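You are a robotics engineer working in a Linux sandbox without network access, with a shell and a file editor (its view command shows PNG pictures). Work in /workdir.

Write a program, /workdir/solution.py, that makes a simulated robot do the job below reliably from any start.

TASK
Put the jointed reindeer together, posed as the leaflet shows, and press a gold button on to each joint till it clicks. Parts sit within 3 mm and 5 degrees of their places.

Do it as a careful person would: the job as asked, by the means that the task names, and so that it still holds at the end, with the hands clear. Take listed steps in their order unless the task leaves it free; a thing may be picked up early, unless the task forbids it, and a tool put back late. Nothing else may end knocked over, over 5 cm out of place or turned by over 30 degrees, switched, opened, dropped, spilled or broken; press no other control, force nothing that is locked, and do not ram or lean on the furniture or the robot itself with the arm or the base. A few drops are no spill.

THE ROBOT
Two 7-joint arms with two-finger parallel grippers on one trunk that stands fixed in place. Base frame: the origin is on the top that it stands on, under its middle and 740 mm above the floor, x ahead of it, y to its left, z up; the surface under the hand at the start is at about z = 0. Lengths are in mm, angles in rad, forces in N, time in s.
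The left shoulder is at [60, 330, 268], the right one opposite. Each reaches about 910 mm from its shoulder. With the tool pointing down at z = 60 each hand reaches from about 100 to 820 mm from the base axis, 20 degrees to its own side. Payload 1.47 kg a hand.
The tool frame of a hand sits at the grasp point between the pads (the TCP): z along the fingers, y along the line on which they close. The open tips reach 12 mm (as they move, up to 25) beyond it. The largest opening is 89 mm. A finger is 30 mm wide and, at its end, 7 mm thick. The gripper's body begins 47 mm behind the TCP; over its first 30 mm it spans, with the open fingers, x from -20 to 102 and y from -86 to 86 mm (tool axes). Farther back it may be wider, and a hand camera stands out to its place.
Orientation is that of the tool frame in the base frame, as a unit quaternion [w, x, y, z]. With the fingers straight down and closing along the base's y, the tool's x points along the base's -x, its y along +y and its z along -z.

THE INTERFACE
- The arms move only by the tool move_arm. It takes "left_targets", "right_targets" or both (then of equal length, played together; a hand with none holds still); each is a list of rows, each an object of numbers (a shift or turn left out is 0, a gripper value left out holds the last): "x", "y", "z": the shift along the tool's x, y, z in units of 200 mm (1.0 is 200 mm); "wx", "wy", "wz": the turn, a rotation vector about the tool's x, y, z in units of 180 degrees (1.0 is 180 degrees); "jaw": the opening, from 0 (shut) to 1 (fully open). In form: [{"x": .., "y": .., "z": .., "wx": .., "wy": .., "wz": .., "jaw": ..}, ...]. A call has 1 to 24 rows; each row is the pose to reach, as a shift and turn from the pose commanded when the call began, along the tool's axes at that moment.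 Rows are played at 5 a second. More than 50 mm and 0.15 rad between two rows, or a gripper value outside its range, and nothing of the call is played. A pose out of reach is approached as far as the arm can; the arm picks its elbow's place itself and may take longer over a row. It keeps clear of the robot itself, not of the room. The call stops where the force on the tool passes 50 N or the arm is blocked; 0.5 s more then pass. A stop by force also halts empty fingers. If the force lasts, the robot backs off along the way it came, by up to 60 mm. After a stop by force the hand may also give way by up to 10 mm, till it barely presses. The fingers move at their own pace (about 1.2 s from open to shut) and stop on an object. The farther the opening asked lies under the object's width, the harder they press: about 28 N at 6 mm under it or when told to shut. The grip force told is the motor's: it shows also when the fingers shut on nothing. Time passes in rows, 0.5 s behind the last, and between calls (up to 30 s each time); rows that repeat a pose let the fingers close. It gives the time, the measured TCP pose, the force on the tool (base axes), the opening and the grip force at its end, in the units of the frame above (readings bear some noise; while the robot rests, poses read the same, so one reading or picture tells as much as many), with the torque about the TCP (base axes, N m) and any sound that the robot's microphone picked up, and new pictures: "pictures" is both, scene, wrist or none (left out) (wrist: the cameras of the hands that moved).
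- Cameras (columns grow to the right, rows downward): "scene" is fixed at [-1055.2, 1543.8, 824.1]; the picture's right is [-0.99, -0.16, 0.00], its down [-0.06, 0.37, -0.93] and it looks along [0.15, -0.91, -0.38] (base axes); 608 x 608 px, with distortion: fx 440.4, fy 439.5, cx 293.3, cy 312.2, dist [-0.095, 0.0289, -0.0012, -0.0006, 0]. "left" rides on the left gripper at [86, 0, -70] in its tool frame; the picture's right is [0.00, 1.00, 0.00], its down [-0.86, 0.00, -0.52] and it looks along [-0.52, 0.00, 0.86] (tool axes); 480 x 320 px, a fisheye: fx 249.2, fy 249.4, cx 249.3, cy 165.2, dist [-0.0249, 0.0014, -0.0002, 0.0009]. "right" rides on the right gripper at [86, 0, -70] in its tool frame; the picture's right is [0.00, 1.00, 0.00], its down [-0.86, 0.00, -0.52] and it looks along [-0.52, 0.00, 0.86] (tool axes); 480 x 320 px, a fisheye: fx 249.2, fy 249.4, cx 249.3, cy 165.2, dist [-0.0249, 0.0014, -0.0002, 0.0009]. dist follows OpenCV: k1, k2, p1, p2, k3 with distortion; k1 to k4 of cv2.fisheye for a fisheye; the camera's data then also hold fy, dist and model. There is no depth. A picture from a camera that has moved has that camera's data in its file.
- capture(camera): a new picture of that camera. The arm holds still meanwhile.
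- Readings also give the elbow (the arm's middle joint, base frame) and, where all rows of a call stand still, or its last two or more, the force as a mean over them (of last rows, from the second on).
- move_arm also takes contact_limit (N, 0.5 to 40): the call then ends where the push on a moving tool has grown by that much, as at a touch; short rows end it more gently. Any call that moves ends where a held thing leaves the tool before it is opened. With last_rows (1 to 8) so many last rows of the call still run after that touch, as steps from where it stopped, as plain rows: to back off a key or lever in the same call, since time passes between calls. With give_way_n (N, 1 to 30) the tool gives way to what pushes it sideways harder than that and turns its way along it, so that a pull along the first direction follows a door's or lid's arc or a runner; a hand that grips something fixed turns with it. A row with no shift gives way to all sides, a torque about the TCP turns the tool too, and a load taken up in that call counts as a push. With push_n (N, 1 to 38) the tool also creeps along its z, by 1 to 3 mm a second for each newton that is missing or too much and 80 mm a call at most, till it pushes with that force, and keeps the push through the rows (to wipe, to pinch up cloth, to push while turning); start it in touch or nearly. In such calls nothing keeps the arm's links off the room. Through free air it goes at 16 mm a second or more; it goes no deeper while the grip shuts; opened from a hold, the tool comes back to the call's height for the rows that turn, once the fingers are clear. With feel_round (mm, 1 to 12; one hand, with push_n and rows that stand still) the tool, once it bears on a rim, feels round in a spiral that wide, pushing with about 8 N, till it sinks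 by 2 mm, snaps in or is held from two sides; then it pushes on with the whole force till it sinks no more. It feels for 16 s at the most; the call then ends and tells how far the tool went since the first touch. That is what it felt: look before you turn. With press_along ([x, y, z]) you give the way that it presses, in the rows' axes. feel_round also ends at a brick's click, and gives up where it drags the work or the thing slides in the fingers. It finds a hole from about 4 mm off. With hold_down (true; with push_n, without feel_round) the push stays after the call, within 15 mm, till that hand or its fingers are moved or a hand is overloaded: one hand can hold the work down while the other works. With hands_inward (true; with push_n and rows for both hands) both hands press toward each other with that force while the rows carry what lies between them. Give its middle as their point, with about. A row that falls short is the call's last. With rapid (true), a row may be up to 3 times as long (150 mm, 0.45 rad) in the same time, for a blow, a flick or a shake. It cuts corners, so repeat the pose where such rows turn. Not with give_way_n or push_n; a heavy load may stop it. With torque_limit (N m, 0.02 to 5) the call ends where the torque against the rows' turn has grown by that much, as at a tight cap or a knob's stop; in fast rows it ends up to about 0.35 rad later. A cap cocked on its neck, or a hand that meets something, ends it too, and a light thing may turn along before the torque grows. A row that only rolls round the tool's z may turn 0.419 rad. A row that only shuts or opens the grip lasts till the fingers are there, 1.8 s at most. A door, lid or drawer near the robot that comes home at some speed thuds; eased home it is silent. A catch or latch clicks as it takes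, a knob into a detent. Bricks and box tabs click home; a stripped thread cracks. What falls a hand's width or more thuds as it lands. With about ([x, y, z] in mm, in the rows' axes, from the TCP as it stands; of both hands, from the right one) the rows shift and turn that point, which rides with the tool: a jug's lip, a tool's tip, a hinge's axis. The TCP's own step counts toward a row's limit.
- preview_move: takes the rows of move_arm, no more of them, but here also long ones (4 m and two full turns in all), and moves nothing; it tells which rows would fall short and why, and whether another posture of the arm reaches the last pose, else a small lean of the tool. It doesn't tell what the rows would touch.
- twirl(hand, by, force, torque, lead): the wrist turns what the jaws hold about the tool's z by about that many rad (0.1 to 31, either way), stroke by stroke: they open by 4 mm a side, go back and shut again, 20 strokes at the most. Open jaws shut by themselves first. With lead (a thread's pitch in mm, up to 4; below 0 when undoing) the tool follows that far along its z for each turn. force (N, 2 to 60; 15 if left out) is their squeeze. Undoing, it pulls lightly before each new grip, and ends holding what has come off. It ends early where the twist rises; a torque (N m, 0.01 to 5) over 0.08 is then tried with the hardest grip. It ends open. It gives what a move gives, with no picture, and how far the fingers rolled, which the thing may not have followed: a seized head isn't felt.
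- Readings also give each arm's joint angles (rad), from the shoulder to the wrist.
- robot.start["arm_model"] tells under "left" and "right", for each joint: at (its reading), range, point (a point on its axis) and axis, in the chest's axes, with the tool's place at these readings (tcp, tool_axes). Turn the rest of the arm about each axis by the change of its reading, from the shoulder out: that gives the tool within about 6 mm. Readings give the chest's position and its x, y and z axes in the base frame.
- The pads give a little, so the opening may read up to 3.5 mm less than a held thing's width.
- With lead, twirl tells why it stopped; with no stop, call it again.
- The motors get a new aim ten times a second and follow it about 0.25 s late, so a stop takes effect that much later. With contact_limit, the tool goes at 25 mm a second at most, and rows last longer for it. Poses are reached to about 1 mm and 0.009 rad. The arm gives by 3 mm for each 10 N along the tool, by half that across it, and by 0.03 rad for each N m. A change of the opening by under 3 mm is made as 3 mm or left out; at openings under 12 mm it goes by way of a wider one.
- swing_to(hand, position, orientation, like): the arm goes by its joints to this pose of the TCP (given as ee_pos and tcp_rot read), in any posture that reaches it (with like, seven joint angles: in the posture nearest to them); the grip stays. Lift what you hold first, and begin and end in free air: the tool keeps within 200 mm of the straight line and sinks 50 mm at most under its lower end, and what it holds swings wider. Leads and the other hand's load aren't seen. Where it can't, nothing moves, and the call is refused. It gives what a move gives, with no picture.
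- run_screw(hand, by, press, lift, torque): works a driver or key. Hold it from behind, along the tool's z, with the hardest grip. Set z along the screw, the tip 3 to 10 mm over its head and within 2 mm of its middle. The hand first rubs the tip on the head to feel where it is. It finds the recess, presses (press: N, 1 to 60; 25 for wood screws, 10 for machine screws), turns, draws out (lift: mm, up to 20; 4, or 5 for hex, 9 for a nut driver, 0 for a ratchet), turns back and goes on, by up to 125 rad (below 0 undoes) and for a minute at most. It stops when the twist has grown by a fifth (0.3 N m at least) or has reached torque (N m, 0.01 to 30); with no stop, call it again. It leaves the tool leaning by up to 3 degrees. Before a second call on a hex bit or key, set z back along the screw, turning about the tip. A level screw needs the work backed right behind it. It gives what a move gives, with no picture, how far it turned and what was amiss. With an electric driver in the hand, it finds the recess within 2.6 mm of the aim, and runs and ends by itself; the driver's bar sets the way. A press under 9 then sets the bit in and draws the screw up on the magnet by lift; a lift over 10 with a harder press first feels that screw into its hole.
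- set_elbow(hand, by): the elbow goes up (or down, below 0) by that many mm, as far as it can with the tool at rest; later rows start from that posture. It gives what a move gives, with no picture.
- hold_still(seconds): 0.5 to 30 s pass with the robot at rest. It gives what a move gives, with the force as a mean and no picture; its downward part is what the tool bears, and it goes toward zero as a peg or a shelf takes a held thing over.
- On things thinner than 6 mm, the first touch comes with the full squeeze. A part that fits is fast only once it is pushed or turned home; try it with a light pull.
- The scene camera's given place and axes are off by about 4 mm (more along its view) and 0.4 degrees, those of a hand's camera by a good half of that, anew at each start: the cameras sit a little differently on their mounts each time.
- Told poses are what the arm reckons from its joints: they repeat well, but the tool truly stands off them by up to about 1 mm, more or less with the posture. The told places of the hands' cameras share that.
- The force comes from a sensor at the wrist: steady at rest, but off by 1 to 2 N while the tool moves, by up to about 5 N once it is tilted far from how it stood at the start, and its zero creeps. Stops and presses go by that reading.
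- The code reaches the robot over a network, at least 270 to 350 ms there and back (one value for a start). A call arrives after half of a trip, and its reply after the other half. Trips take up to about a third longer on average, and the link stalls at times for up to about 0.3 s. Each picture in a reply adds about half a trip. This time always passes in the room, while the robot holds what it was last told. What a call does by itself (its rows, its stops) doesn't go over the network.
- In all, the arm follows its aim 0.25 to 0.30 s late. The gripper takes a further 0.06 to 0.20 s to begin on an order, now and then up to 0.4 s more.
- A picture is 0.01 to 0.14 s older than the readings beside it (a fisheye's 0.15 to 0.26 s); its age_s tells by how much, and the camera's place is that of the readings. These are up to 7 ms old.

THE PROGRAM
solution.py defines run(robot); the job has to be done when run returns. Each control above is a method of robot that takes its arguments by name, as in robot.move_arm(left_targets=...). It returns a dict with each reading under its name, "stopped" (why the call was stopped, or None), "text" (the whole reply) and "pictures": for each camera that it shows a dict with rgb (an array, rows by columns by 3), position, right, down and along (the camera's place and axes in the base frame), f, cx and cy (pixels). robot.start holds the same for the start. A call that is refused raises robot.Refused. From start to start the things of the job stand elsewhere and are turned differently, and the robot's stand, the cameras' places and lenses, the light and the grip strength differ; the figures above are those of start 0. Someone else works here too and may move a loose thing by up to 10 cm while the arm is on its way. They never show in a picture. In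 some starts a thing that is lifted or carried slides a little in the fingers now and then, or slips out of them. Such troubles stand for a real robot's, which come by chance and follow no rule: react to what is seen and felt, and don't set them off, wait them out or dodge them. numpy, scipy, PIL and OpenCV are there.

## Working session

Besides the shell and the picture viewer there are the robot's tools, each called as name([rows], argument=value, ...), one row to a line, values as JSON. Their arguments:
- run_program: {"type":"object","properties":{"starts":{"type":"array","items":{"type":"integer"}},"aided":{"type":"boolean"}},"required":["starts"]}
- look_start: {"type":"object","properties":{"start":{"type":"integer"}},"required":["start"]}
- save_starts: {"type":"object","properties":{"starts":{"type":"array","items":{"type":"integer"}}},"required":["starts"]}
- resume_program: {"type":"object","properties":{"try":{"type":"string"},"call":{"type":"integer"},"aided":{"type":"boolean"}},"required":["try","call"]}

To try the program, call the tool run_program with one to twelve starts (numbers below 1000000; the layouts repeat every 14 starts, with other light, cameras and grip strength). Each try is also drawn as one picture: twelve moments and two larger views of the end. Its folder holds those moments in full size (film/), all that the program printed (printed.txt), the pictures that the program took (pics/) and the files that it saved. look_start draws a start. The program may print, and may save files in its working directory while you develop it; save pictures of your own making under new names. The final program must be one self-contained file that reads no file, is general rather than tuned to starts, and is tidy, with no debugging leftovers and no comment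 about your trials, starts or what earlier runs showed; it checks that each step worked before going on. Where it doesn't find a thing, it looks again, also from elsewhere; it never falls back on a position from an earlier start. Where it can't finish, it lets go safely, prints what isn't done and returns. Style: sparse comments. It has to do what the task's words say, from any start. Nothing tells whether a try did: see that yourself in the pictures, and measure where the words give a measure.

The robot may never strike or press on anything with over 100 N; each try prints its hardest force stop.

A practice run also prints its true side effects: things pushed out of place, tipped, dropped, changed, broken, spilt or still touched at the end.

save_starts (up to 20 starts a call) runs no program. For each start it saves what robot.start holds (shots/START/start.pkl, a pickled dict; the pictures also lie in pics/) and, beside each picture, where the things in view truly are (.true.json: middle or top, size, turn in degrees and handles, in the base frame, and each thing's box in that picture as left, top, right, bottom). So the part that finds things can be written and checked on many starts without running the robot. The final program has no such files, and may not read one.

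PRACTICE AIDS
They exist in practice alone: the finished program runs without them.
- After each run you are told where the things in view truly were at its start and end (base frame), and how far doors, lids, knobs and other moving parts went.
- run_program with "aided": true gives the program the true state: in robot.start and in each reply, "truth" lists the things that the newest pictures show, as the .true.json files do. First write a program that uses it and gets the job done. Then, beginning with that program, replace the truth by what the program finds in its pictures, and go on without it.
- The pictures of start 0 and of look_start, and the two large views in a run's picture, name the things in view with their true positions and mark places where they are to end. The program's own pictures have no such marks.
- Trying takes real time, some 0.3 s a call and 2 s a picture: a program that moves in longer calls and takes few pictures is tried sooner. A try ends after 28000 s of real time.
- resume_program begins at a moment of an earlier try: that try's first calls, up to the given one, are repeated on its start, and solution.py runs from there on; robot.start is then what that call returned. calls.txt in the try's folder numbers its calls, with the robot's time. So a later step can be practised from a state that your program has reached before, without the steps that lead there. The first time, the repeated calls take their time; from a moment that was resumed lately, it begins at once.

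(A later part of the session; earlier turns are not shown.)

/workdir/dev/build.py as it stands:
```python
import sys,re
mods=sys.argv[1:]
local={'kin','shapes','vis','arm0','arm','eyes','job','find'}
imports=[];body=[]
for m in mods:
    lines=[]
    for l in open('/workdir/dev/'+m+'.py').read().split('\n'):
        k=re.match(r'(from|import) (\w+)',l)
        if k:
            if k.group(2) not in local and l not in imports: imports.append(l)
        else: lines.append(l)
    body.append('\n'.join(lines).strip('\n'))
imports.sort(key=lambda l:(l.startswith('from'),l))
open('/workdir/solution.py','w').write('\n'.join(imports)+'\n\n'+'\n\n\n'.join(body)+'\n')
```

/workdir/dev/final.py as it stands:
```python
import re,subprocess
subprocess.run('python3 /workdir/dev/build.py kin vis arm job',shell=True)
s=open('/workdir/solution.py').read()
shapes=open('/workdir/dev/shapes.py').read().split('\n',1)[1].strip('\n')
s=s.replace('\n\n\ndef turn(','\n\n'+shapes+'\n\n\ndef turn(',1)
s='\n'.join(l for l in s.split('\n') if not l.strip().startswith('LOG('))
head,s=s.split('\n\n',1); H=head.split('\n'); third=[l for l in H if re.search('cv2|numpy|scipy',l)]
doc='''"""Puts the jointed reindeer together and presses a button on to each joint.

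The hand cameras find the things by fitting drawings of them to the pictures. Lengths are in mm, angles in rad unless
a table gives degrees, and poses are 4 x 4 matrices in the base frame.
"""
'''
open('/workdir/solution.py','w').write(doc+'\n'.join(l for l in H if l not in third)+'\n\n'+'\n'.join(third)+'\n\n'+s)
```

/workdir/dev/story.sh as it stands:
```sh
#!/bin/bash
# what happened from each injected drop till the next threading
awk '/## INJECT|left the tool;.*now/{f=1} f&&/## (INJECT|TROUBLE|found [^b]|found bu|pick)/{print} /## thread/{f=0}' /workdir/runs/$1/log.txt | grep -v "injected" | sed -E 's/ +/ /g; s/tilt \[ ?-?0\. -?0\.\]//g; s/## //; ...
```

run_program(starts=[302,305], aided=true)

```text
start 302: the program ran to its end; ended at 1635 s after 947 calls; force stops 0; side effects: none; picture: runs/045_start302/film.png
truly, at the start (base frame, mm): reindeer body middle [214.0, -5.0, 7.0], turned -62.0 degrees; reindeer hind leg middle [268.0, 360.0, 14.0], turned -83.0 degrees; reindeer hind leg middle [282.0, 247.0, 14.0], turned -83.0 degrees; reindeer foreleg middle [274.0, 303.0, 14.0], turned -83.0 degrees; reindeer foreleg middle [288.0, 190.0, 14.0], turned -83.0 degrees; reindeer tail middle [182.0, -182.0, 14.0], turned -97.0 degrees; reindeer head middle [186.0, -279.0, 14.0], turned -97.0 degrees; snap button middle [70.0, -113.0, 5.0], turned -123.0 degrees; snap button middle [9.0, -221.0, 5.0], turned -123.0 degrees; snap button middle [13.0, 117.0, 5.0], turned -63.0 degrees; snap button middle [21.0, -259.0, 5.0], turned -80.0 degrees; snap button middle [157.0, 166.0, 5.0], turned -99.0 degrees; leaflet middle [509.0, -15.0, 131.0], turned -88.0 degrees; ribbed rest middle [278.0, 275.0, 6.0], turned 7.0 degrees; ribbed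 rest middle [187.0, -239.0, 6.0], turned -7.0 degrees
truly, at the end (base frame, mm): reindeer body middle [231.0, 3.0, 7.0], turned -62.0 degrees; reindeer hind leg middle [169.0, -5.0, 5.0], turned -62.0 degrees; reindeer hind leg middle [150.0, 41.0, 5.0], turned -84.0 degrees; reindeer foreleg middle [190.0, -46.0, 5.0], turned -62.0 degrees; reindeer foreleg middle [219.0, -89.0, 5.0], turned -38.0 degrees; reindeer tail middle [220.0, 87.0, 6.0], turned -13.0 degrees; reindeer head middle [323.0, -54.0, 4.0], turned -73.0 degrees; snap button middle [70.0, -113.0, 5.0], turned -123.0 degrees; snap button middle [4.0, 163.0, 5.0], turned -58.0 degrees; snap button middle [9.0, -221.0, 5.0], turned -123.0 degrees; snap button middle [12.0, 116.0, 5.0], turned -63.0 degrees; snap button middle [157.0, 166.0, 5.0], turned -99.0 degrees; ribbed rest middle [278.0, 275.0, 6.0], turned 7.0 degrees; ribbed rest middle [187.0, -239.0, 6.0], turned -7.0 degrees; leaflet middle [509.0, -15.0, 131.0], turned -88.0 degrees
Trying again: stopped (right hand): the held thing left the tool; the commanded pose is now the measured one
Trying again: stopped in row 2 (left hand): the held thing left the tool; the commanded pose is now the measured one
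Trying again: stopped in row 3 (left hand): the held thing left the tool; the commanded pose is now the measured one
Trying again: the hind leg is not where it was
Trying again: stopped in row 3 (left hand): the held thing left the tool; the commanded pose is now the measured one
Trying again: the fingers met something
Trying again: stopped in row 3 (left hand): the held thing left the tool; the commanded pose is now the measured one
Trying again: stopped (right hand): the held thing left the tool; the commanded pose is now the measured one
The reindeer is finished.

start 305: the program did not end by itself; ended at 35367 s after 20424 calls; force stops 0; side effects: rd hind1 is still touched; picture: runs/045_start305/film.png
truly, at the start (base frame, mm): reindeer body middle [203.0, -359.0, 7.0], turned -78.0 degrees; reindeer hind leg middle [216.0, -49.0, 14.0], turned -56.0 degrees; reindeer hind leg middle [280.0, -143.0, 14.0], turned -56.0 degrees; reindeer foreleg middle [248.0, -97.0, 14.0], turned -56.0 degrees; reindeer foreleg middle [311.0, -191.0, 14.0], turned -56.0 degrees; reindeer tail middle [281.0, -547.0, 14.0], turned -112.0 degrees; reindeer head middle [259.0, -641.0, 14.0], turned -112.0 degrees; snap button middle [126.0, -460.0, 5.0], turned -60.0 degrees; snap button middle [-13.0, -512.0, 5.0], turned -76.0 degrees; snap button middle [-11.0, -210.0, 5.0], turned -68.0 degrees; snap button middle [150.0, -596.0, 5.0], turned -118.0 degrees; ribbed rest middle [271.0, -603.0, 6.0], turned -22.0 degrees; ribbed rest middle [263.0, -120.0, 6.0], turned 34.0 degrees
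truly, at the end (base frame, mm): reindeer body middle [276.0, -376.0, 7.0], turned -92.0 degrees; reindeer hind leg middle [216.0, -49.0, 14.0], turned -56.0 degrees; reindeer hind leg middle [116.0, -135.0, 25.0], turned 13.0 degrees; reindeer foreleg middle [248.0, -97.0, 14.0], turned -56.0 degrees; reindeer foreleg middle [311.0, -191.0, 14.0], turned -56.0 degrees; reindeer tail middle [281.0, -547.0, 14.0], turned -112.0 degrees; reindeer head middle [327.0, -471.0, 4.0], turned -102.0 degrees; snap button middle [92.0, -243.0, 5.0], turned -73.0 degrees; snap button middle [-11.0, -210.0, 5.0], turned -68.0 degrees; snap button middle [57.0, -224.0, 5.0], turned -71.0 degrees; ribbed rest middle [263.0, -120.0, 6.0], turned 34.0 degrees; gift tag bundle middle [237.0, 375.0, 11.0], turned -86.0 degrees; red mailer right lid wing middle [253.0, 494.0, 1.0], turned to 0.0 degrees (shut 90.0, open 0.0); red mailer right back ear middle [172.0, 483.0, 1.0], turned to 0.0 degrees (shut 90.0, open 0.0); red mailer right inner wall middle [95.0, 425.0, 1.0], turned to 0.0 degrees (shut 90.0, open 0.0); red mailer right wall top middle [95.0, 452.0, 1.0], turned to 0.0 degrees (shut 90.0, open 0.0)
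truly, parts that move: red mailer right lid wing turns from 90 (shut) to 0 (open) degrees: 0 at the start, 0 to 0 on the way, 0 at the end; red mailer right back ear turns from 90 (shut) to 0 (open) degrees: 0 at the start, 0 to 0 on the way, 0 at the end; red mailer right inner wall turns from 90 (shut) to 0 (open) degrees: 0 at the start, 0 to 0 on the way, 0 at the end; red mailer right wall top turns from 90 (shut) to 0 (open) degrees: 0 at the start, 0 to 0 on the way, 0 at the end; red mailer right outer wall turns from 90 (shut) to 0 (open) degrees: -0 at the start, -0 to -0 on the way, -0 at the end; red mailer tuck flap turns from 90 (shut) to 0 (open) degrees: -0 at the start, -0 to -0 on the way, -0 at the end
Trying again: stopped in row 3 (right hand): the held thing left the tool; the commanded pose is now the measured one
Trying again: stopped in row 3 (right hand): the held thing left the tool; the commanded pose is now the measured one
Trying again: stopped in row 3 (right hand): the held thing left the tool; the commanded pose is now the measured one
Trying again: stopped in row 3 (right hand): the held thing left the tool; the commanded pose is now the measured one
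Trying again: stopped in row 3 (right hand): the held thing left the tool; the commanded pose is now the measured one
Trying again: stopped in row 2 (right hand): the held thing left the tool; the commanded pose is now the measured one
Trying again: stopped in row 2 (right hand): the held thing left the tool; the commanded pose is now the measured one
```

```bash
cd /workdir/runs; for r in 302 305; do bash ../dev/story.sh 045_start$r | sed -E 's/\[-?[0-9.]+ -?[0-9.]+ -?0\. ?\] yaw -?[0-9.]+ //' | cut -c1-100 | head -48; done
```

```text
32 89 INJECT head
34 94 found head 0.9 [303.3 -318.4 4. ] yaw 26.5  [0. 0. 1.]
34 100 pick head  0.8 [-1.1 -2.3 25.7] yaw -115.8 tilt [-32.4 0. ]
40 109 TROUBLE stopped (right hand): the held thing left the tool; the commanded pose is now the mea
47 133 found head 0.9 [209.0 -483.2 4. ] yaw -35.4  [0. 0. 1.]
47 137 pick head  0.8 [9.8 20.2 24.9 ] yaw -115.8 tilt [16.9 0. ]
49 152 found head 0.9 [268.3 -344.0 4. ] yaw -34.1  [0. 0. 1.]
49 157 pick head  0.9 [8. 16.6 21.3] yaw -115.8 
54 205 INJECT hind leg
56 209 found hind leg 0.9 [70.4 176.3 4. ] yaw 17.4  [0. 0. 1.]
56 213 pick hind leg  0.9 [-2.3 -37. 21.5] yaw 77.3 
57 224 INJECT hind leg
58 228 found hind leg 0.9 [72.4 192.5 4. ] yaw 13.0  [0. 0. 1.]
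59 233 pick hind leg  1.0 [-1.4 -98.2 21.9] yaw 90.0 tilt [-0.6 0. ]
59 245 INJECT hind leg
61 249 found hind leg 0.9 [69.4 192.1 4. ] yaw 26.0  [0. 0. 1.]
61 254 pick hind leg  1.0 [-1.4 -98.2 21.9] yaw 90.0 tilt [-0.6 0. ]
61 265 INJECT hind leg
62 269 found hind leg 0.9 [70.8 192.8 4. ] yaw 25.1  [0. 0. 1.]
63 274 pick hind leg  1.0 [-1.4 -98.2 21.9] yaw 90.0 tilt [-0.6 0. ]
63 285 INJECT hind leg
64 289 found hind leg 0.9 [70.5 192.9 4. ] yaw 25.2  [0. 0. 1.]
65 294 pick hind leg  0.9 [-1.4 -98.2 21.9] yaw -90.0 tilt [0.6 0. ]
65 305 INJECT hind leg
66 309 found hind leg 0.9 [70.0 191.7 4. ] yaw 25.8  [0. 0. 1.]
67 314 pick hind leg  1.0 [-1.4 -98.2 21.9] yaw 90.0 tilt [-0.6 0. ]
67 325 INJECT hind leg
68 329 found hind leg 0.9 [71.0 192.7 4. ] yaw 25.1  [0. 0. 1.]
69 334 pick hind leg  1.0 [-1.4 -98.2 21.9] yaw 90.0 tilt [-0.6 0. ]
69 345 INJECT hind leg
70 349 found hind leg 0.9 [70.3 192.4 4. ] yaw 25.5  [0. 0. 1.]
71 354 pick hind leg  1.0 [-1.4 -98.2 21.9] yaw -90.0 tilt [0.6 0. ]
71 365 INJECT hind leg
73 369 found hind leg 0.9 [72.0 192.4 4. ] yaw 24.4  [0. 0. 1.]
73 374 pick hind leg  0.9 [-1.4 -98.2 21.9] yaw -90.0 tilt [0.6 0. ]
73 385 INJECT hind leg
75 389 found hind leg 0.9 [71.9 191.9 4. ] yaw 24.6  [0. 0. 1.]
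75 394 pick hind leg  1.0 [-1.4 -98.2 21.9] yaw 90.0 tilt [-0.6 0. ]
75 405 INJECT hind leg
77 409 found hind leg 0.9 [70.9 193.0 4. ] yaw 25.1  [0. 0. 1.]
77 414 pick hind leg  0.9 [-1.4 -98.2 21.9] yaw -90.0 tilt [0.6 0. ]
77 425 INJECT hind leg
79 429 found hind leg 0.9 [70.4 191.7 4. ] yaw 25.4  [0. 0. 1.]
79 434 pick hind leg  1.0 [-1.4 -98.2 21.9] yaw 90.0 tilt [-0.6 0. ]
79 445 INJECT hind leg
81 449 found hind leg 0.9 [68.8 191.9 4. ] yaw 26.2  [0. 0. 1.]
81 454 pick hind leg  0.9 [-1.4 -98.2 21.9] yaw -90.0 tilt [0.6 0. ]
81 460 TROUBLE stopped in row 2 (left hand): the held thing left the tool; the commanded pose is now
47 102 INJECT head
50 110 found head 0.9 [84.7 -571.8 4. ] yaw -27.0  [-0. -0. -1.]
50 114 pick head  0.9 [1.1 -2.3 25.7] yaw -64.2 tilt [-32.4 0. ]
56 134 found head 0.9 [68.5 -618.8 4. ] yaw 27.7  [0. 0. 1.]
56 138 pick head  0.9 [8. 16.6 21.3] yaw -115.8 
58 176 INJECT hind leg
59 180 found hind leg 0.9 [108.8 -96.0 4. ] yaw 12.8  [0. 0. 1.]
60 184 pick hind leg  0.9 [-2.3 -37. 21.5] yaw -102.7 
60 195 INJECT hind leg
61 199 found hind leg 0.8 [108.5 -96.3 4. ] yaw 13.3  [0. 0. 1.]
61 203 pick hind leg  0.9 [-2.3 -37. 21.5] yaw -102.7 
61 214 INJECT hind leg
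62 218 found hind leg 0.9 [107.4 -95.4 4. ] yaw 15.5  [0. 0. 1.]
62 222 pick hind leg  0.9 [-2.3 -37. 21.5] yaw -102.7 
63 233 INJECT hind leg
64 237 found hind leg 0.9 [108.3 -96.1 4. ] yaw 13.3  [0. 0. 1.]
64 241 pick hind leg  0.9 [-2.3 -37. 21.5] yaw -102.7 
64 252 INJECT hind leg
66 256 found hind leg 0.9 [108.7 -95.8 4. ] yaw 12.9  [0. 0. 1.]
66 260 pick hind leg  0.9 [-2.3 -37. 21.5] yaw -102.7 
66 271 INJECT hind leg
67 275 found hind leg 0.9 [108.4 -96.5 4. ] yaw 13.0  [0. 0. 1.]
67 279 pick hind leg  0.9 [-2.3 -37. 21.5] yaw -102.7 
67 290 INJECT hind leg
69 294 found hind leg 0.9 [108.0 -96.1 4. ] yaw 13.5  [0. 0. 1.]
69 298 pick hind leg  0.9 [-2.3 -37. 21.5] yaw -102.7 
69 309 INJECT hind leg
70 313 found hind leg 0.8 [108.6 -96.5 4. ] yaw 13.0  [0. 0. 1.]
70 317 pick hind leg  0.9 [-2.3 -37. 21.5] yaw -102.7 
70 328 INJECT hind leg
71 332 found hind leg 0.9 [108.6 -96.7 4. ] yaw 13.2  [0. 0. 1.]
72 336 pick hind leg  0.9 [-2.3 -37. 21.5] yaw -102.7 
72 347 INJECT hind leg
73 351 found hind leg 0.9 [108.3 -96.8 4. ] yaw 13.1  [0. 0. 1.]
73 355 pick hind leg  0.9 [-2.3 -37. 21.5] yaw -102.7 
73 366 INJECT hind leg
74 370 found hind leg 0.9 [108.2 -96.0 4. ] yaw 13.2  [0. 0. 1.]
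75 374 pick hind leg  0.9 [-2.3 -37. 21.5] yaw -102.7 
75 385 INJECT hind leg
76 389 found hind leg 0.9 [108.1 -95.9 4. ] yaw 13.6  [0. 0. 1.]
76 394 pick hind leg  0.9 [-2.3 -37. 21.5] yaw -102.7 
76 405 INJECT hind leg
77 409 found hind leg 0.9 [108.4 -96.5 4. ] yaw 12.8  [0. 0. 1.]
77 413 pick hind leg  0.9 [-2.3 -37. 21.5] yaw -102.7 
78 424 INJECT hind leg
79 428 found hind leg 0.9 [107.6 -96.2 4. ] yaw 13.4  [0. 0. 1.]
79 432 pick hind leg  0.9 [-2.3 -37. 21.5] yaw -102.7 
79 443 INJECT hind leg
```

```bash
cd /workdir/dev; python3 final.py; wc ../solution.py; awk 'length>120' ../solution.py | head; cat ../solution.py | sed -n 1,400p
```

```text
 1613 10635 83711 ../solution.py
"""Puts the jointed reindeer together and presses a button on to each joint.

The hand cameras find the things by fitting drawings of them to the pictures. Lengths are in mm, angles in rad unless
a table gives degrees, and poses are 4 x 4 matrices in the base frame.
"""
import collections
import contextlib
import copy
import functools
import itertools
import re

import cv2
import numpy as np
from numpy.linalg import inv
from scipy import fft, ndimage
from scipy.spatial import KDTree
from scipy.spatial.transform import Rotation

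SIDES = ('left', 'right')
UP = np.array([0., 0., 1.])
OPEN = 88.9
HEADINGS = np.linspace(0, 2 * np.pi, 12, endpoint=False)
LENS = np.array([86., 0., -70.])
SIGHT = np.array([-0.517, 0., 0.856])
GAZE = np.array([-0.296, 0., 0.955])
MOUNT = Rotation.from_matrix(np.c_[[0, 1, 0], np.cross(SIGHT, [0, 1, 0]), SIGHT]).as_matrix()
EFFORT = np.array([0.8, 0.8, 0.7, 0.7, 0.7, 0.5, 0.25])
LEAST_GAP, TRAVEL_GAP, TRAVEL_FLOOR, SWIVEL = 5., 22., 26., 0.9

# Capsules (link, end, end, radius) of the right arm stretched upward, from its shoulder.
ARM_SHAPE = [(1, (0, -15, 0), (0, -15, 0), 52), (2, (0, 65, 0), (0, 65, 0), 50), (2, (0, 70, 40), (0, 60, 110), 45),
             (2, (0, 20, 130), (0, 0, 165), 50), (3, (0, 0, 190), (52, 10, 293), 50),
             (4, (52, -60, 293), (-20, -55, 375), 45), (4, (-25, -30, 400), (-25, 0, 420), 48),
             (5, (-25, 0, 460), (-25, 0, 510), 42), (5, (-25, -45, 540), (-25, -62, 635), 34),
             (6, (-25, 0, 635), (-101, 0, 640), 42), (6, (-101, 0, 670), (-101, 0, 720), 40)]
HAND_SHAPE = [((0, 0, -140), (-6, 0, -85), 40), ((0, -22, -85), (0, 22, -85), 34), ((50, 0, -112), (80, 0, -85), 13),
              ((87, 0, -76), (87, 0, -76), 17)]
WRIST = (0, 0, -260, 20)
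FOOT_SHAPE = [((0, 0, -260), (0, 0, -35), 50), ((-60, 0, -235), (-78, 0, -235), 24)]
MAST_SHAPE = [((0, 0, 0), (0, 0, 46), 50), ((-95, 0, 92), (43, 0, 92), 34), ((0, 0, 110), (-100, 0, 485), 27),
              ((-110, 0, 520), (-155, 0, 690), 42), ((-120, -30, 790), (-120, 30, 790), 95)]

# Each part as (outline, paint): coloured patches, each the hull of circles (x, y, radius).
HOLE = ('hole', [(0, 0, 2.7)])
STRIPES = [('white', [(-20, y, 2.64), (20, y, 2.64)]) for y in (-20.6, -33.6, -46.6, -59.6, -72.7)]
DRAWINGS = {
    'body': (
        [('brown', [(-64.8, 17.6, 16.2), (-49, 1.7, 33.8), (-49.1, 19.8, 15.9), (2.4, -0.1, 34.1), (30, 20, 16.4),
                    (60.9, 17.6, 17.8), (46.7, 1.6, 34.9), (-59.9, 2.5, 23), (57.7, 4, 23.8)])],
        [('white', [(-28.5, 10.2, 12.1), (16.6, 10, 11.8), (16.5, 40, 12), (-28.4, 40, 12)]),
         ('red', [(-28.8, 10, 8.1), (16.4, 10, 8.4), (16.5, 40, 8.4), (-28.5, 40, 8.4)]),
         ('gold', [(-6.1, 29.6, 0), (-12.5, 10, 0), (-1.5, 17.1, 0)]),
         ('gold', [(-16.2, 22.1, 0), (4.3, 22.1, 0), (-6.1, 13.7, 0)]),
         ('gold', [(-5.7, 29.2, 0), (0.5, 9.8, 0), (-11.1, 17.5, 0)])]),
    'head': (
        [('cream', [(18.5, 60, 3.1), (12.7, 74.9, 3.1)]), ('cream', [(12.4, 74.5, 3.6), (16.3, 91.6, 3.1)]),
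         ('cream', [(13.2, 73.9, 3.1), (0.3, 81.9, 3)]), ('cream', [(31, 60, 3.1), (35.8, 74.5, 3.1)]),
         ('cream', [(36.3, 74.6, 3.2), (33.3, 91.4, 3.1)]), ('cream', [(35.2, 72.8, 3.1), (47.2, 81.7, 3)]),
         ('brown', [(0, 0, 14), (20.9, 43.3, 14)]), ('brown', [(24.1, 43.8, 18), (51.9, 36.7, 10.1)]),
         ('brown', [(13.2, 52.5, 5), (0.3, 57.7, 5.5), (-6.9, 58.9, 2)]), ('black', [(59.2, 40.7, 4.9)])],
        [('cream', [(51, 34.7, 10.9)]), ('black', [(59.2, 40.7, 4.9)]), ('white', [(30.2, 48.8, 4.2)]),
         ('black', [(31.4, 48.8, 2)]), ('green', [(-8.1, 26, 4), (25.1, 10.2, 4)]), ('gold', [(15, 14.8, 3.5)]), HOLE]),
    'tail': (
        [('cream', [(0, 0.15, 11.1), (-2, 26.1, 10.7), (4.4, 43.3, 3.4)])],
        [('white', [(3.9, 44.3, 13.5)]), HOLE]),
    'hind leg': (
        [('green', [(-0.1, 0.1, 13), (2.7, -21.8, 11.2)]), ('green', [(2.8, -21.8, 11.1), (-7.3, -51.8, 8.1)]),
         ('green', [(-7.4, -51, 8.1), (-3.9, -80, 7.7)]),
         ('dark', [(-11.5, -81.2, 0), (5.3, -81.4, 0), (8.8, -92.3, 0), (-11.7, -92.3, 0)])],
        [*STRIPES, HOLE]),
    'foreleg': (
        [('red', [(0, 0.2, 11.9), (1.4, -47.7, 8.5)]), ('red', [(1.9, -46.8, 8.7), (-0.4, -80.9, 7.8)]),
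         ('dark', [(-8.6, -81.3, 0), (8, -81.5, 0), (11.8, -92.4, 0), (-8.7, -92.3, 0)])],
        [*STRIPES, HOLE]),
}
BACKS = {'hind leg': 'green', 'foreleg': 'red', 'tail': 'cream', 'head': 'brown'}
COLOURS = dict(brown=(184, 118, 66), red=(190, 62, 55), green=(82, 130, 78), white=(230, 218, 205),
               gold=(205, 155, 60), cream=(240, 210, 168), dark=(80, 58, 48), black=(55, 52, 52), hole=(50, 35, 25),
               brass=(170, 125, 65), mat=(108, 113, 119))
THICK, REST, CELL = 4., 12., 2.
MAT_SIZE = np.array([420., 860.])
NEAR = np.array([250., 480.])

# How far a pose may be from its guess: along and about x, y and z.
LEVEL = (3, 3, 0.01, 1e-4, 1e-4, 0.08)
HELD = (3, 3, 0.5, 0.02, 0.02, 0.05)
FREE = (3, 3, 3, 0.08, 0.08, 0.08)
MOUNTED = (1.5, 1.5, 4, 0.005, 0.005, 0.005)

# Part, and its peg and angle in the body's frame, in the leaflet's order.
JOINTS = [('hind leg', -57.0, -15.1, -22.4), ('hind leg', -22.1, -18.3, -0.4), ('foreleg', 23.75, -18.45, 0.),
          ('foreleg', 58.65, -16.35, 23.7), ('tail', -64.9, 19.75, 49.3), ('head', 60.8, 19.25, -9.9)]
# Where things are held: x, y, the pads' direction and the width. A part's ends come last and point outward.
HOLDS = {'hind leg': [(-2.3, -37., 77.3, 21.5), (0., 0., 97., 26.), (-1.4, -90.5, -90., 20.5)],
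         'foreleg': [(1., -40., 91.5, 20.3), (0., 0., 91.5, 24.), (1.5, -90.5, -90., 20.5)],
         'tail': [(-1.3, 19., 94.4, 21.5), (0., 0., -85.6, 22.2), (-2., 25., 94.4, 21.4)],
         'head': [(8., 16.6, 64.2, 28.), (0., 0., -115.8, 28.), (12., 24.8, 64.2, 28.)],
         'button': [(0., 0., 0., 14.)], 'body': []}
WIDTHS = {name: holds[0][3] for name, holds in HOLDS.items() if holds}
# Penalty, lean, and how far the pads' low corner reaches past the point that is held.
END_GRIPS = [(6, 0.01, 7), (18, -0.3, 2), (24, -0.6, 1)]
BUTTON_GRIPS = [(0, 0., 0), (16, 0.01, 7), (20, -0.25, 8), (20, 0.3, 8), (22, -0.42, 8), (27, -0.6, 5), (24, 0.6, 5),
                (26, 0.85, 3), (28, 1.05, 2)]
BUTTON_ORDER = (4, 5, 0, 1, 2, 3)
PEG, SPARE, WIDE, DETOUR = 5., 13., 70., 25.
PROBES = [(0, 0)] * 3 + [(r * x, r * y) for r in (0.8, 1.6) for x, y in ((1, 0), (-1, 0), (0, 1), (0, -1))]


def turn(axis, angle):
    angle = np.asarray(angle, float)
    i, j = (axis + 1) % 3, (axis + 2) % 3
    R = np.zeros(angle.shape + (3, 3))
    R[..., axis, axis] = 1
    R[..., i, i] = R[..., j, j] = np.cos(angle)
    R[..., j, i] = np.sin(angle)
    R[..., i, j] = -np.sin(angle)
    return R


def wrap(angle):
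    return (angle + np.pi) % (2 * np.pi) - np.pi


def apply(R, v):
    return (R @ np.asarray(v, float)[..., None])[..., 0]


def back(R):
    return np.swapaxes(R, -1, -2)


def norm(v):
    return np.linalg.norm(v, axis=-1)


def frame(p=(0, 0, 0), R=np.eye(3)):
    T = np.eye(4)
    T[:3, :3], T[:3, 3] = R, p
    return T


def flat(x, y, z, yaw=0.):
    return frame((x, y, z), turn(2, yaw))


def nudge(v):
    return frame(v[:3], Rotation.from_rotvec(v[3:]).as_matrix())


def about(point, spin):
    return nudge(np.r_[point, spin]) @ frame(-point)


def raised(T, by):
    return frame(UP * by) @ T


def backed(T, by):
    return T @ frame(-UP * by)


def carry(T, points):
    return np.asarray(points, float) @ T[:3, :3].T + T[:3, 3]


def yaw_of(T):
    return np.arctan2(T[1, 0], T[0, 0])


def spin_of(T):
    return Rotation.from_matrix(T[:3, :3]).as_rotvec()


def pointing(heading, lean=0.):
    """Fingers down, the camera's side toward the heading; a lean raises the camera."""
    return turn(2, heading) @ turn(1, -lean) @ np.diag([1., -1., -1.])


def tip_reach(width):
    """The fingers swing on links, so their tips come forward as they shut."""
    return np.sqrt(55. ** 2 - (width / 2 - 9.) ** 2) - 30.


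def balls_of(capsules):
    out = []
    for a, b, r in capsules:
        a, b = np.array(a, float), np.array(b, float)
        out += [[*p, r] for p in np.linspace(a, b, int(np.ceil(norm(b - a) / r / 0.9)) + 1)]
    return np.array(out)


def hand_balls(width):
    y, z = width / 2, tip_reach(width)
    fingers = [c for s in (-1, 1) for c in (
        ((-6, s * (y + 2), z - 7), (6, s * (y + 2), z - 7), 8),
        ((0, s * (y + 2), z - 22), (0, s * (y + 4), z - 34), 15),
        ((0, s * (y + 18), z - 52), (0, s * (0.7 * y + 40), -58), 17))]
    return balls_of(HAND_SHAPE + fingers)


def inset(box, points):
    return np.minimum(points[..., :2] - box[0], box[1] - points[..., :2]).min(-1)


def gaps(a, ra, b, rb):
    d2 = (a * a).sum(-1)[..., :, None] + (b * b).sum(-1)[..., None, :] - 2 * a @ back(b)
    return np.sqrt(np.maximum(d2, 0)) - ra[:, None] - rb


class Chain:
    """One arm's kinematics, from the model that the robot tells."""

    def __init__(self, start, side):
        model = start['arm_model'][side]
        chest, origin = np.array(start['chest axes']).T, np.array(start['chest position'])
        axes, points = np.array(model['axis']) @ chest.T, np.array(model['point']) @ chest.T + origin
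        tcp, tool = chest @ model['tcp'] + origin, chest @ np.array(model['tool_axes']).T
        for k, angle in enumerate(model['at']):
            R, p = Rotation.from_rotvec(-angle * axes[k] / norm(axes[k])).as_matrix(), points[k].copy()
            axes[k:], points[k:] = axes[k:] @ R.T, (points[k:] - p) @ R.T + p
            tcp, tool = R @ (tcp - p) + p, R @ tool
        self.points, self.tcp, self.tool = points, tcp, Rotation.from_matrix(tool).as_matrix()
        self.shoulder = points[0]
        self.about = np.abs(axes).argmax(1)
        self.sign = np.sign(axes[range(7), self.about])
        self.low, self.high = np.array(model['range']).T
        parts = [(link, balls_of([shape])) for link, *shape in ARM_SHAPE]
        self.link = np.concatenate([[link] * len(b) for link, b in parts])
        self.shape = np.vstack([b for _, b in parts]) * [1, self.sign[0], 1, 1] + [*self.shoulder, 0]
        self.foot = balls_of(FOOT_SHAPE) + [*self.shoulder, 0]

    def frames(self, q):
        q = np.asarray(q, float)
        R, t = [np.broadcast_to(np.eye(3), q.shape[:-1] + (3, 3))], [np.zeros(q.shape[:-1] + (3,))]
        for k, p in enumerate(self.points):
            step = turn(self.about[k], self.sign[k] * q[..., k])
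            t.append(t[-1] + apply(R[-1], p - step @ p))
            R.append(R[-1] @ step)
        return np.stack(R, -3), np.stack(t, -2)

    def pose(self, q):
        R, t = self.frames(q)
        return R[..., 7, :, :] @ self.tcp + t[..., 7, :], R[..., 7, :, :] @ self.tool

    def balls(self, q, hand):
        R, t = self.frames(q)
        link = np.r_[self.link, [7] * len(hand)]
        rest = np.vstack([self.shape[:, :3], hand[:, :3] @ self.tool.T + self.tcp])
        return apply(R[..., link, :, :], rest) + t[..., link, :], np.r_[self.shape[:, 3], hand[:, 3]], link

    def slack(self, q):
        return np.minimum(q - self.low, self.high - q).min(-1)

    def elbow(self, q):
        """The elbow's height, and how far it is swivelled from the top about the line from shoulder to wrist."""
        R, t = self.frames(q)
        elbow, wrist = (R[..., k, :, :] @ self.points[k] + t[..., k, :] - self.shoulder for k in (3, 4))
        a, b = np.cross(wrist, elbow), np.cross(wrist, UP)
        return elbow[..., 2] + self.shoulder[2], np.arctan2(norm(np.cross(a, b)), (a * b).sum(-1))

    def postures(self, T, step=0.04):
        """All postures for a pose, swept over the last joint."""
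        p, R = T[:3, 3], T[:3, :3]
        S, E, W, F = self.points[[0, 3, 4, 6]]
        u, v, G = E - S, W - E, R @ self.tool.T
        q7 = np.tile(np.arange(self.low[6], self.high[6], step), 2)
        branch = np.repeat([1, -1], len(q7) // 2)
        G6 = G @ turn(2, -q7)
        reach = S - p - G @ (F - self.tcp) - G6 @ (W - F)
        with np.errstate(invalid='ignore'):
            bend = np.arccos(((reach ** 2).sum(1) - u @ u - v @ v) / (2 * norm(u) * norm(v)))
            q4 = np.arctan2(u[0], u[2]) - np.arctan2(v[0], v[2]) + bend
            s4, s6 = -turn(1, -q4) @ u - v, apply(back(G6), reach)
            q6 = wrap(branch * np.arccos(s4[:, 2] / np.hypot(s6[:, 0], s6[:, 2])) - np.arctan2(s6[:, 0], s6[:, 2]))
        s5 = apply(turn(1, q6), s6)
        q5 = wrap(np.arctan2(s4[:, 1], s4[:, 0]) - np.arctan2(s5[:, 1], s5[:, 0]))
        G3 = G6 @ back(turn(1, q4) @ turn(2, q5) @ turn(1, q6))
        q1, q3 = np.arctan2(G3[:, 1, 2], G3[:, 0, 2]), np.arctan2(G3[:, 2, 1], -G3[:, 2, 0])
        q2 = np.arccos(np.clip(G3[:, 2, 2], -1, 1))
        q = np.vstack([np.c_[q1, q2, q3, q4, q5, q6, q7],
                       np.c_[wrap(q1 + np.pi), -q2, wrap(q3 + np.pi), q4, q5, q6, q7]])
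        q = q[np.isfinite(q).all(1) & (np.abs(q[:, 0] + q[:, 2]) < 3.4)] * self.sign
        return q[self.slack(q) > 0.03]

    def follow(self, q, T):
        """The postures passed when the tool goes straight to a pose with the least joint motion."""
        q, p, R = np.array(q, float, ndmin=2), T[:3, 3], T[:3, :3]
        p0, R0 = self.pose(q)
        spin = Rotation.from_matrix(R @ back(R0)).as_rotvec()
        count = int(max(norm(p - p0).max() / 15, norm(spin).max() / 0.08)) + 1
        path = []
        for share in np.r_[np.arange(1, count + 1) / count, 1]:
            F, t = self.frames(q)
            at, tool = F[:, 7] @ self.tcp + t[:, 7], F[:, 7] @ self.tool
            axes = np.stack([F[:, k, :, self.about[k]] * self.sign[k] for k in range(7)], 1)
            arms = at[:, None] - apply(F[:, :7], self.points) - t[:, :7]
            J = back(np.concatenate([np.cross(axes, arms) / 300, axes], 2))
            aim = Rotation.from_rotvec(spin * share).as_matrix() @ R0
            miss = np.c_[(p0 + (p - p0) * share - at) / 300, Rotation.from_matrix(aim @ back(tool)).as_rotvec()]
            q = q + (back(J) @ np.linalg.solve(J @ back(J) + 1e-4 * np.eye(6), miss[..., None]))[..., 0]
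            path.append(q)
        return np.stack(path, 1)


class Room:
    """The space that the arms may use: a box round the mat, less the stands behind the mat's closed sides."""

    def __init__(self, box, mat=None, edges=()):
        self.box, self.mat, self.edges = box, mat or box, edges

    def gap(self, c, r):
        free = inset(self.box, c)
        for way, edge in self.edges:
            front = (way * (edge - c[..., 0]) + 0.36 * c[..., 2]) * 0.94
            free = np.minimum(free, np.maximum(front, c[..., 2] - 270))
        return free - r


class Space:
    """Clearance and paths for one arm while the other stands still."""

    def __init__(self, chain, hand, fixed, room):
        self.chain, self.hand, self.fixed, self.room = chain, hand, fixed, room
        self.guards = np.array([chain.shoulder[:2] * (1, side) + (x, 0) for side in (-1, 1) for x in (-25, 15)])

    def guard_gap(self, c, r):
        """The robot keeps its hands out of a zone round each arm's foot, which begins a little over the table."""
        section = r ** 2 - np.maximum(np.abs(c[..., 2] - 95) - 67, 0) ** 2
        gap = norm(c[..., None, :2] - self.guards).min(-1) - 67.5 - np.sqrt(np.abs(section))
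        return np.where(section > 0, gap, np.inf).min(-1)

    def clearance(self, q):
        c, r, link = self.chain.balls(q, self.hand)
        padded = r + np.minimum(0.4 * r, 13)
        out = [self.room.gap(c, r).min(-1), (c[..., link < 7, 2] - r[link < 7]).min(-1) - 40,
               self.guard_gap(c[..., link == 7, :], r[link == 7]) + LEAST_GAP]
        for a, balls in ((link > 1, self.fixed), (link > 2, self.chain.foot)):
            out.append(gaps(c[..., a, :], padded[a], balls[:, :3], balls[:, 3]).min((-1, -2)))
        for a, b in ((link > 4, link < 3), (link == 7, (link == 3) | (link == 4))):
            out.append(gaps(c[..., a, :], padded[a], c[..., b, :], r[b]).min((-1, -2)))
        return np.min(out, 0)

    def margins(self, q):
        """Clearance, height over the table, and how far the tool is inside the mat's edge."""
        c, r, link = self.chain.balls(q, self.hand)
        height = (c[..., 2] - r)[..., link > 2].min(-1)
        return np.c_[self.clearance(q), height, inset(self.room.mat, self.chain.pose(q)[0])]

    def strain(self, path):
        """How tight and how awkward runs of postures are; infinite where they can't be played."""
        clear, slack, q = self.clearance(path).min(1), self.chain.slack(path).min(1), path[:, 0]
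        elbow, swivel = self.chain.elbow(q)
        total = (np.maximum(35 - clear, 0) ** 2 / 80 + np.maximum(0.3 - slack, 0) * 15 + np.maximum(480 - elbow, 0) / 60
                 + 0.7 * np.abs(q[:, 4]) + 2 * np.maximum(np.abs(q[:, 2]) - 1.2, 0) + 5 * np.maximum(1.5 - q[:, 3], 0)
                 + 2 * np.abs(np.diff(path, axis=1)).sum(1)[:, :6].max(1))
        return np.where((clear > LEAST_GAP) & (slack > 0.06) & (swivel < SWIVEL), total, np.inf)

    def choices(self, poses, now=None, keep=10):
        """(cost, posture at the first pose) of the ways to run through the poses in straight lines."""
        def cost(path):
            return self.strain(path) + (0 if now is None else np.abs(path[:, 0] - now) @ EFFORT)

        q = self.chain.postures(poses[-1])
        first = cost(q[:, None])
        picked = []
        while len(picked) < keep and np.isfinite(first).any():
            picked.append(q[first.argmin()])
            first[np.abs(q - picked[-1]).max(1) < 0.2] = np.inf
        if not picked:
            return []
        path = np.array(picked)[:, None]
        for pose in poses[-2::-1]:
            path = np.concatenate([self.chain.follow(path[:, 0], pose)[:, ::-1], path], 1)
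        q = path[:, 0]
        total = cost(path) + np.maximum(TRAVEL_GAP - self.clearance(q), 0)
        good = np.isfinite(total) & (norm(self.chain.pose(q)[0] - poses[0][:3, 3]) < 2)
        return list(zip(total[good], q[good]))

    def route(self, start, goal, rng, wanted, known):
        """Postures that lead from start to goal along straight lines in joint space with the wanted margins, or None.

        Ways that keep the hand low and pointing down are tried first, postures known from earlier ways last."""
        ends = np.array([start, goal])
        have = self.margins(ends)

        def free(a, b):
            q = np.linspace(a, b, int(np.abs(b - a) @ EFFORT / 0.035) + 2)
            away = np.maximum(np.abs(q[:, None] - ends)[..., :6].max(-1, keepdims=True) - 0.1, 0)
            bad = np.flatnonzero((self.margins(q) < np.minimum((have + 25 * away).min(1), wanted) - 2).any(1))
            return (q[-1], True) if not len(bad) else (q[max(bad[0] - 2, 0)], False)

        if free(start, goal)[1]:
            return [start, goal]
        aims = start + (goal - start) * rng.random((30000, 1))
        aims += rng.uniform(0.15, 0.9, (len(aims), 1)) * rng.normal(size=aims.shape)
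        (p, R), (elbow, swivel) = self.chain.pose(aims), self.chain.elbow(aims)
        stray = np.abs(p[:, 2] - 100) / 100 + 3 * R[:, 2, 2] + (np.abs(aims[:, None] - ends) @ EFFORT).sum(1) / 3
        order = np.argsort(stray)
        order = order[((self.chain.slack(aims) > 0.1) & (elbow > 445) & (swivel < SWIVEL) & (p[:, 2] > wanted[1] + 20)
```

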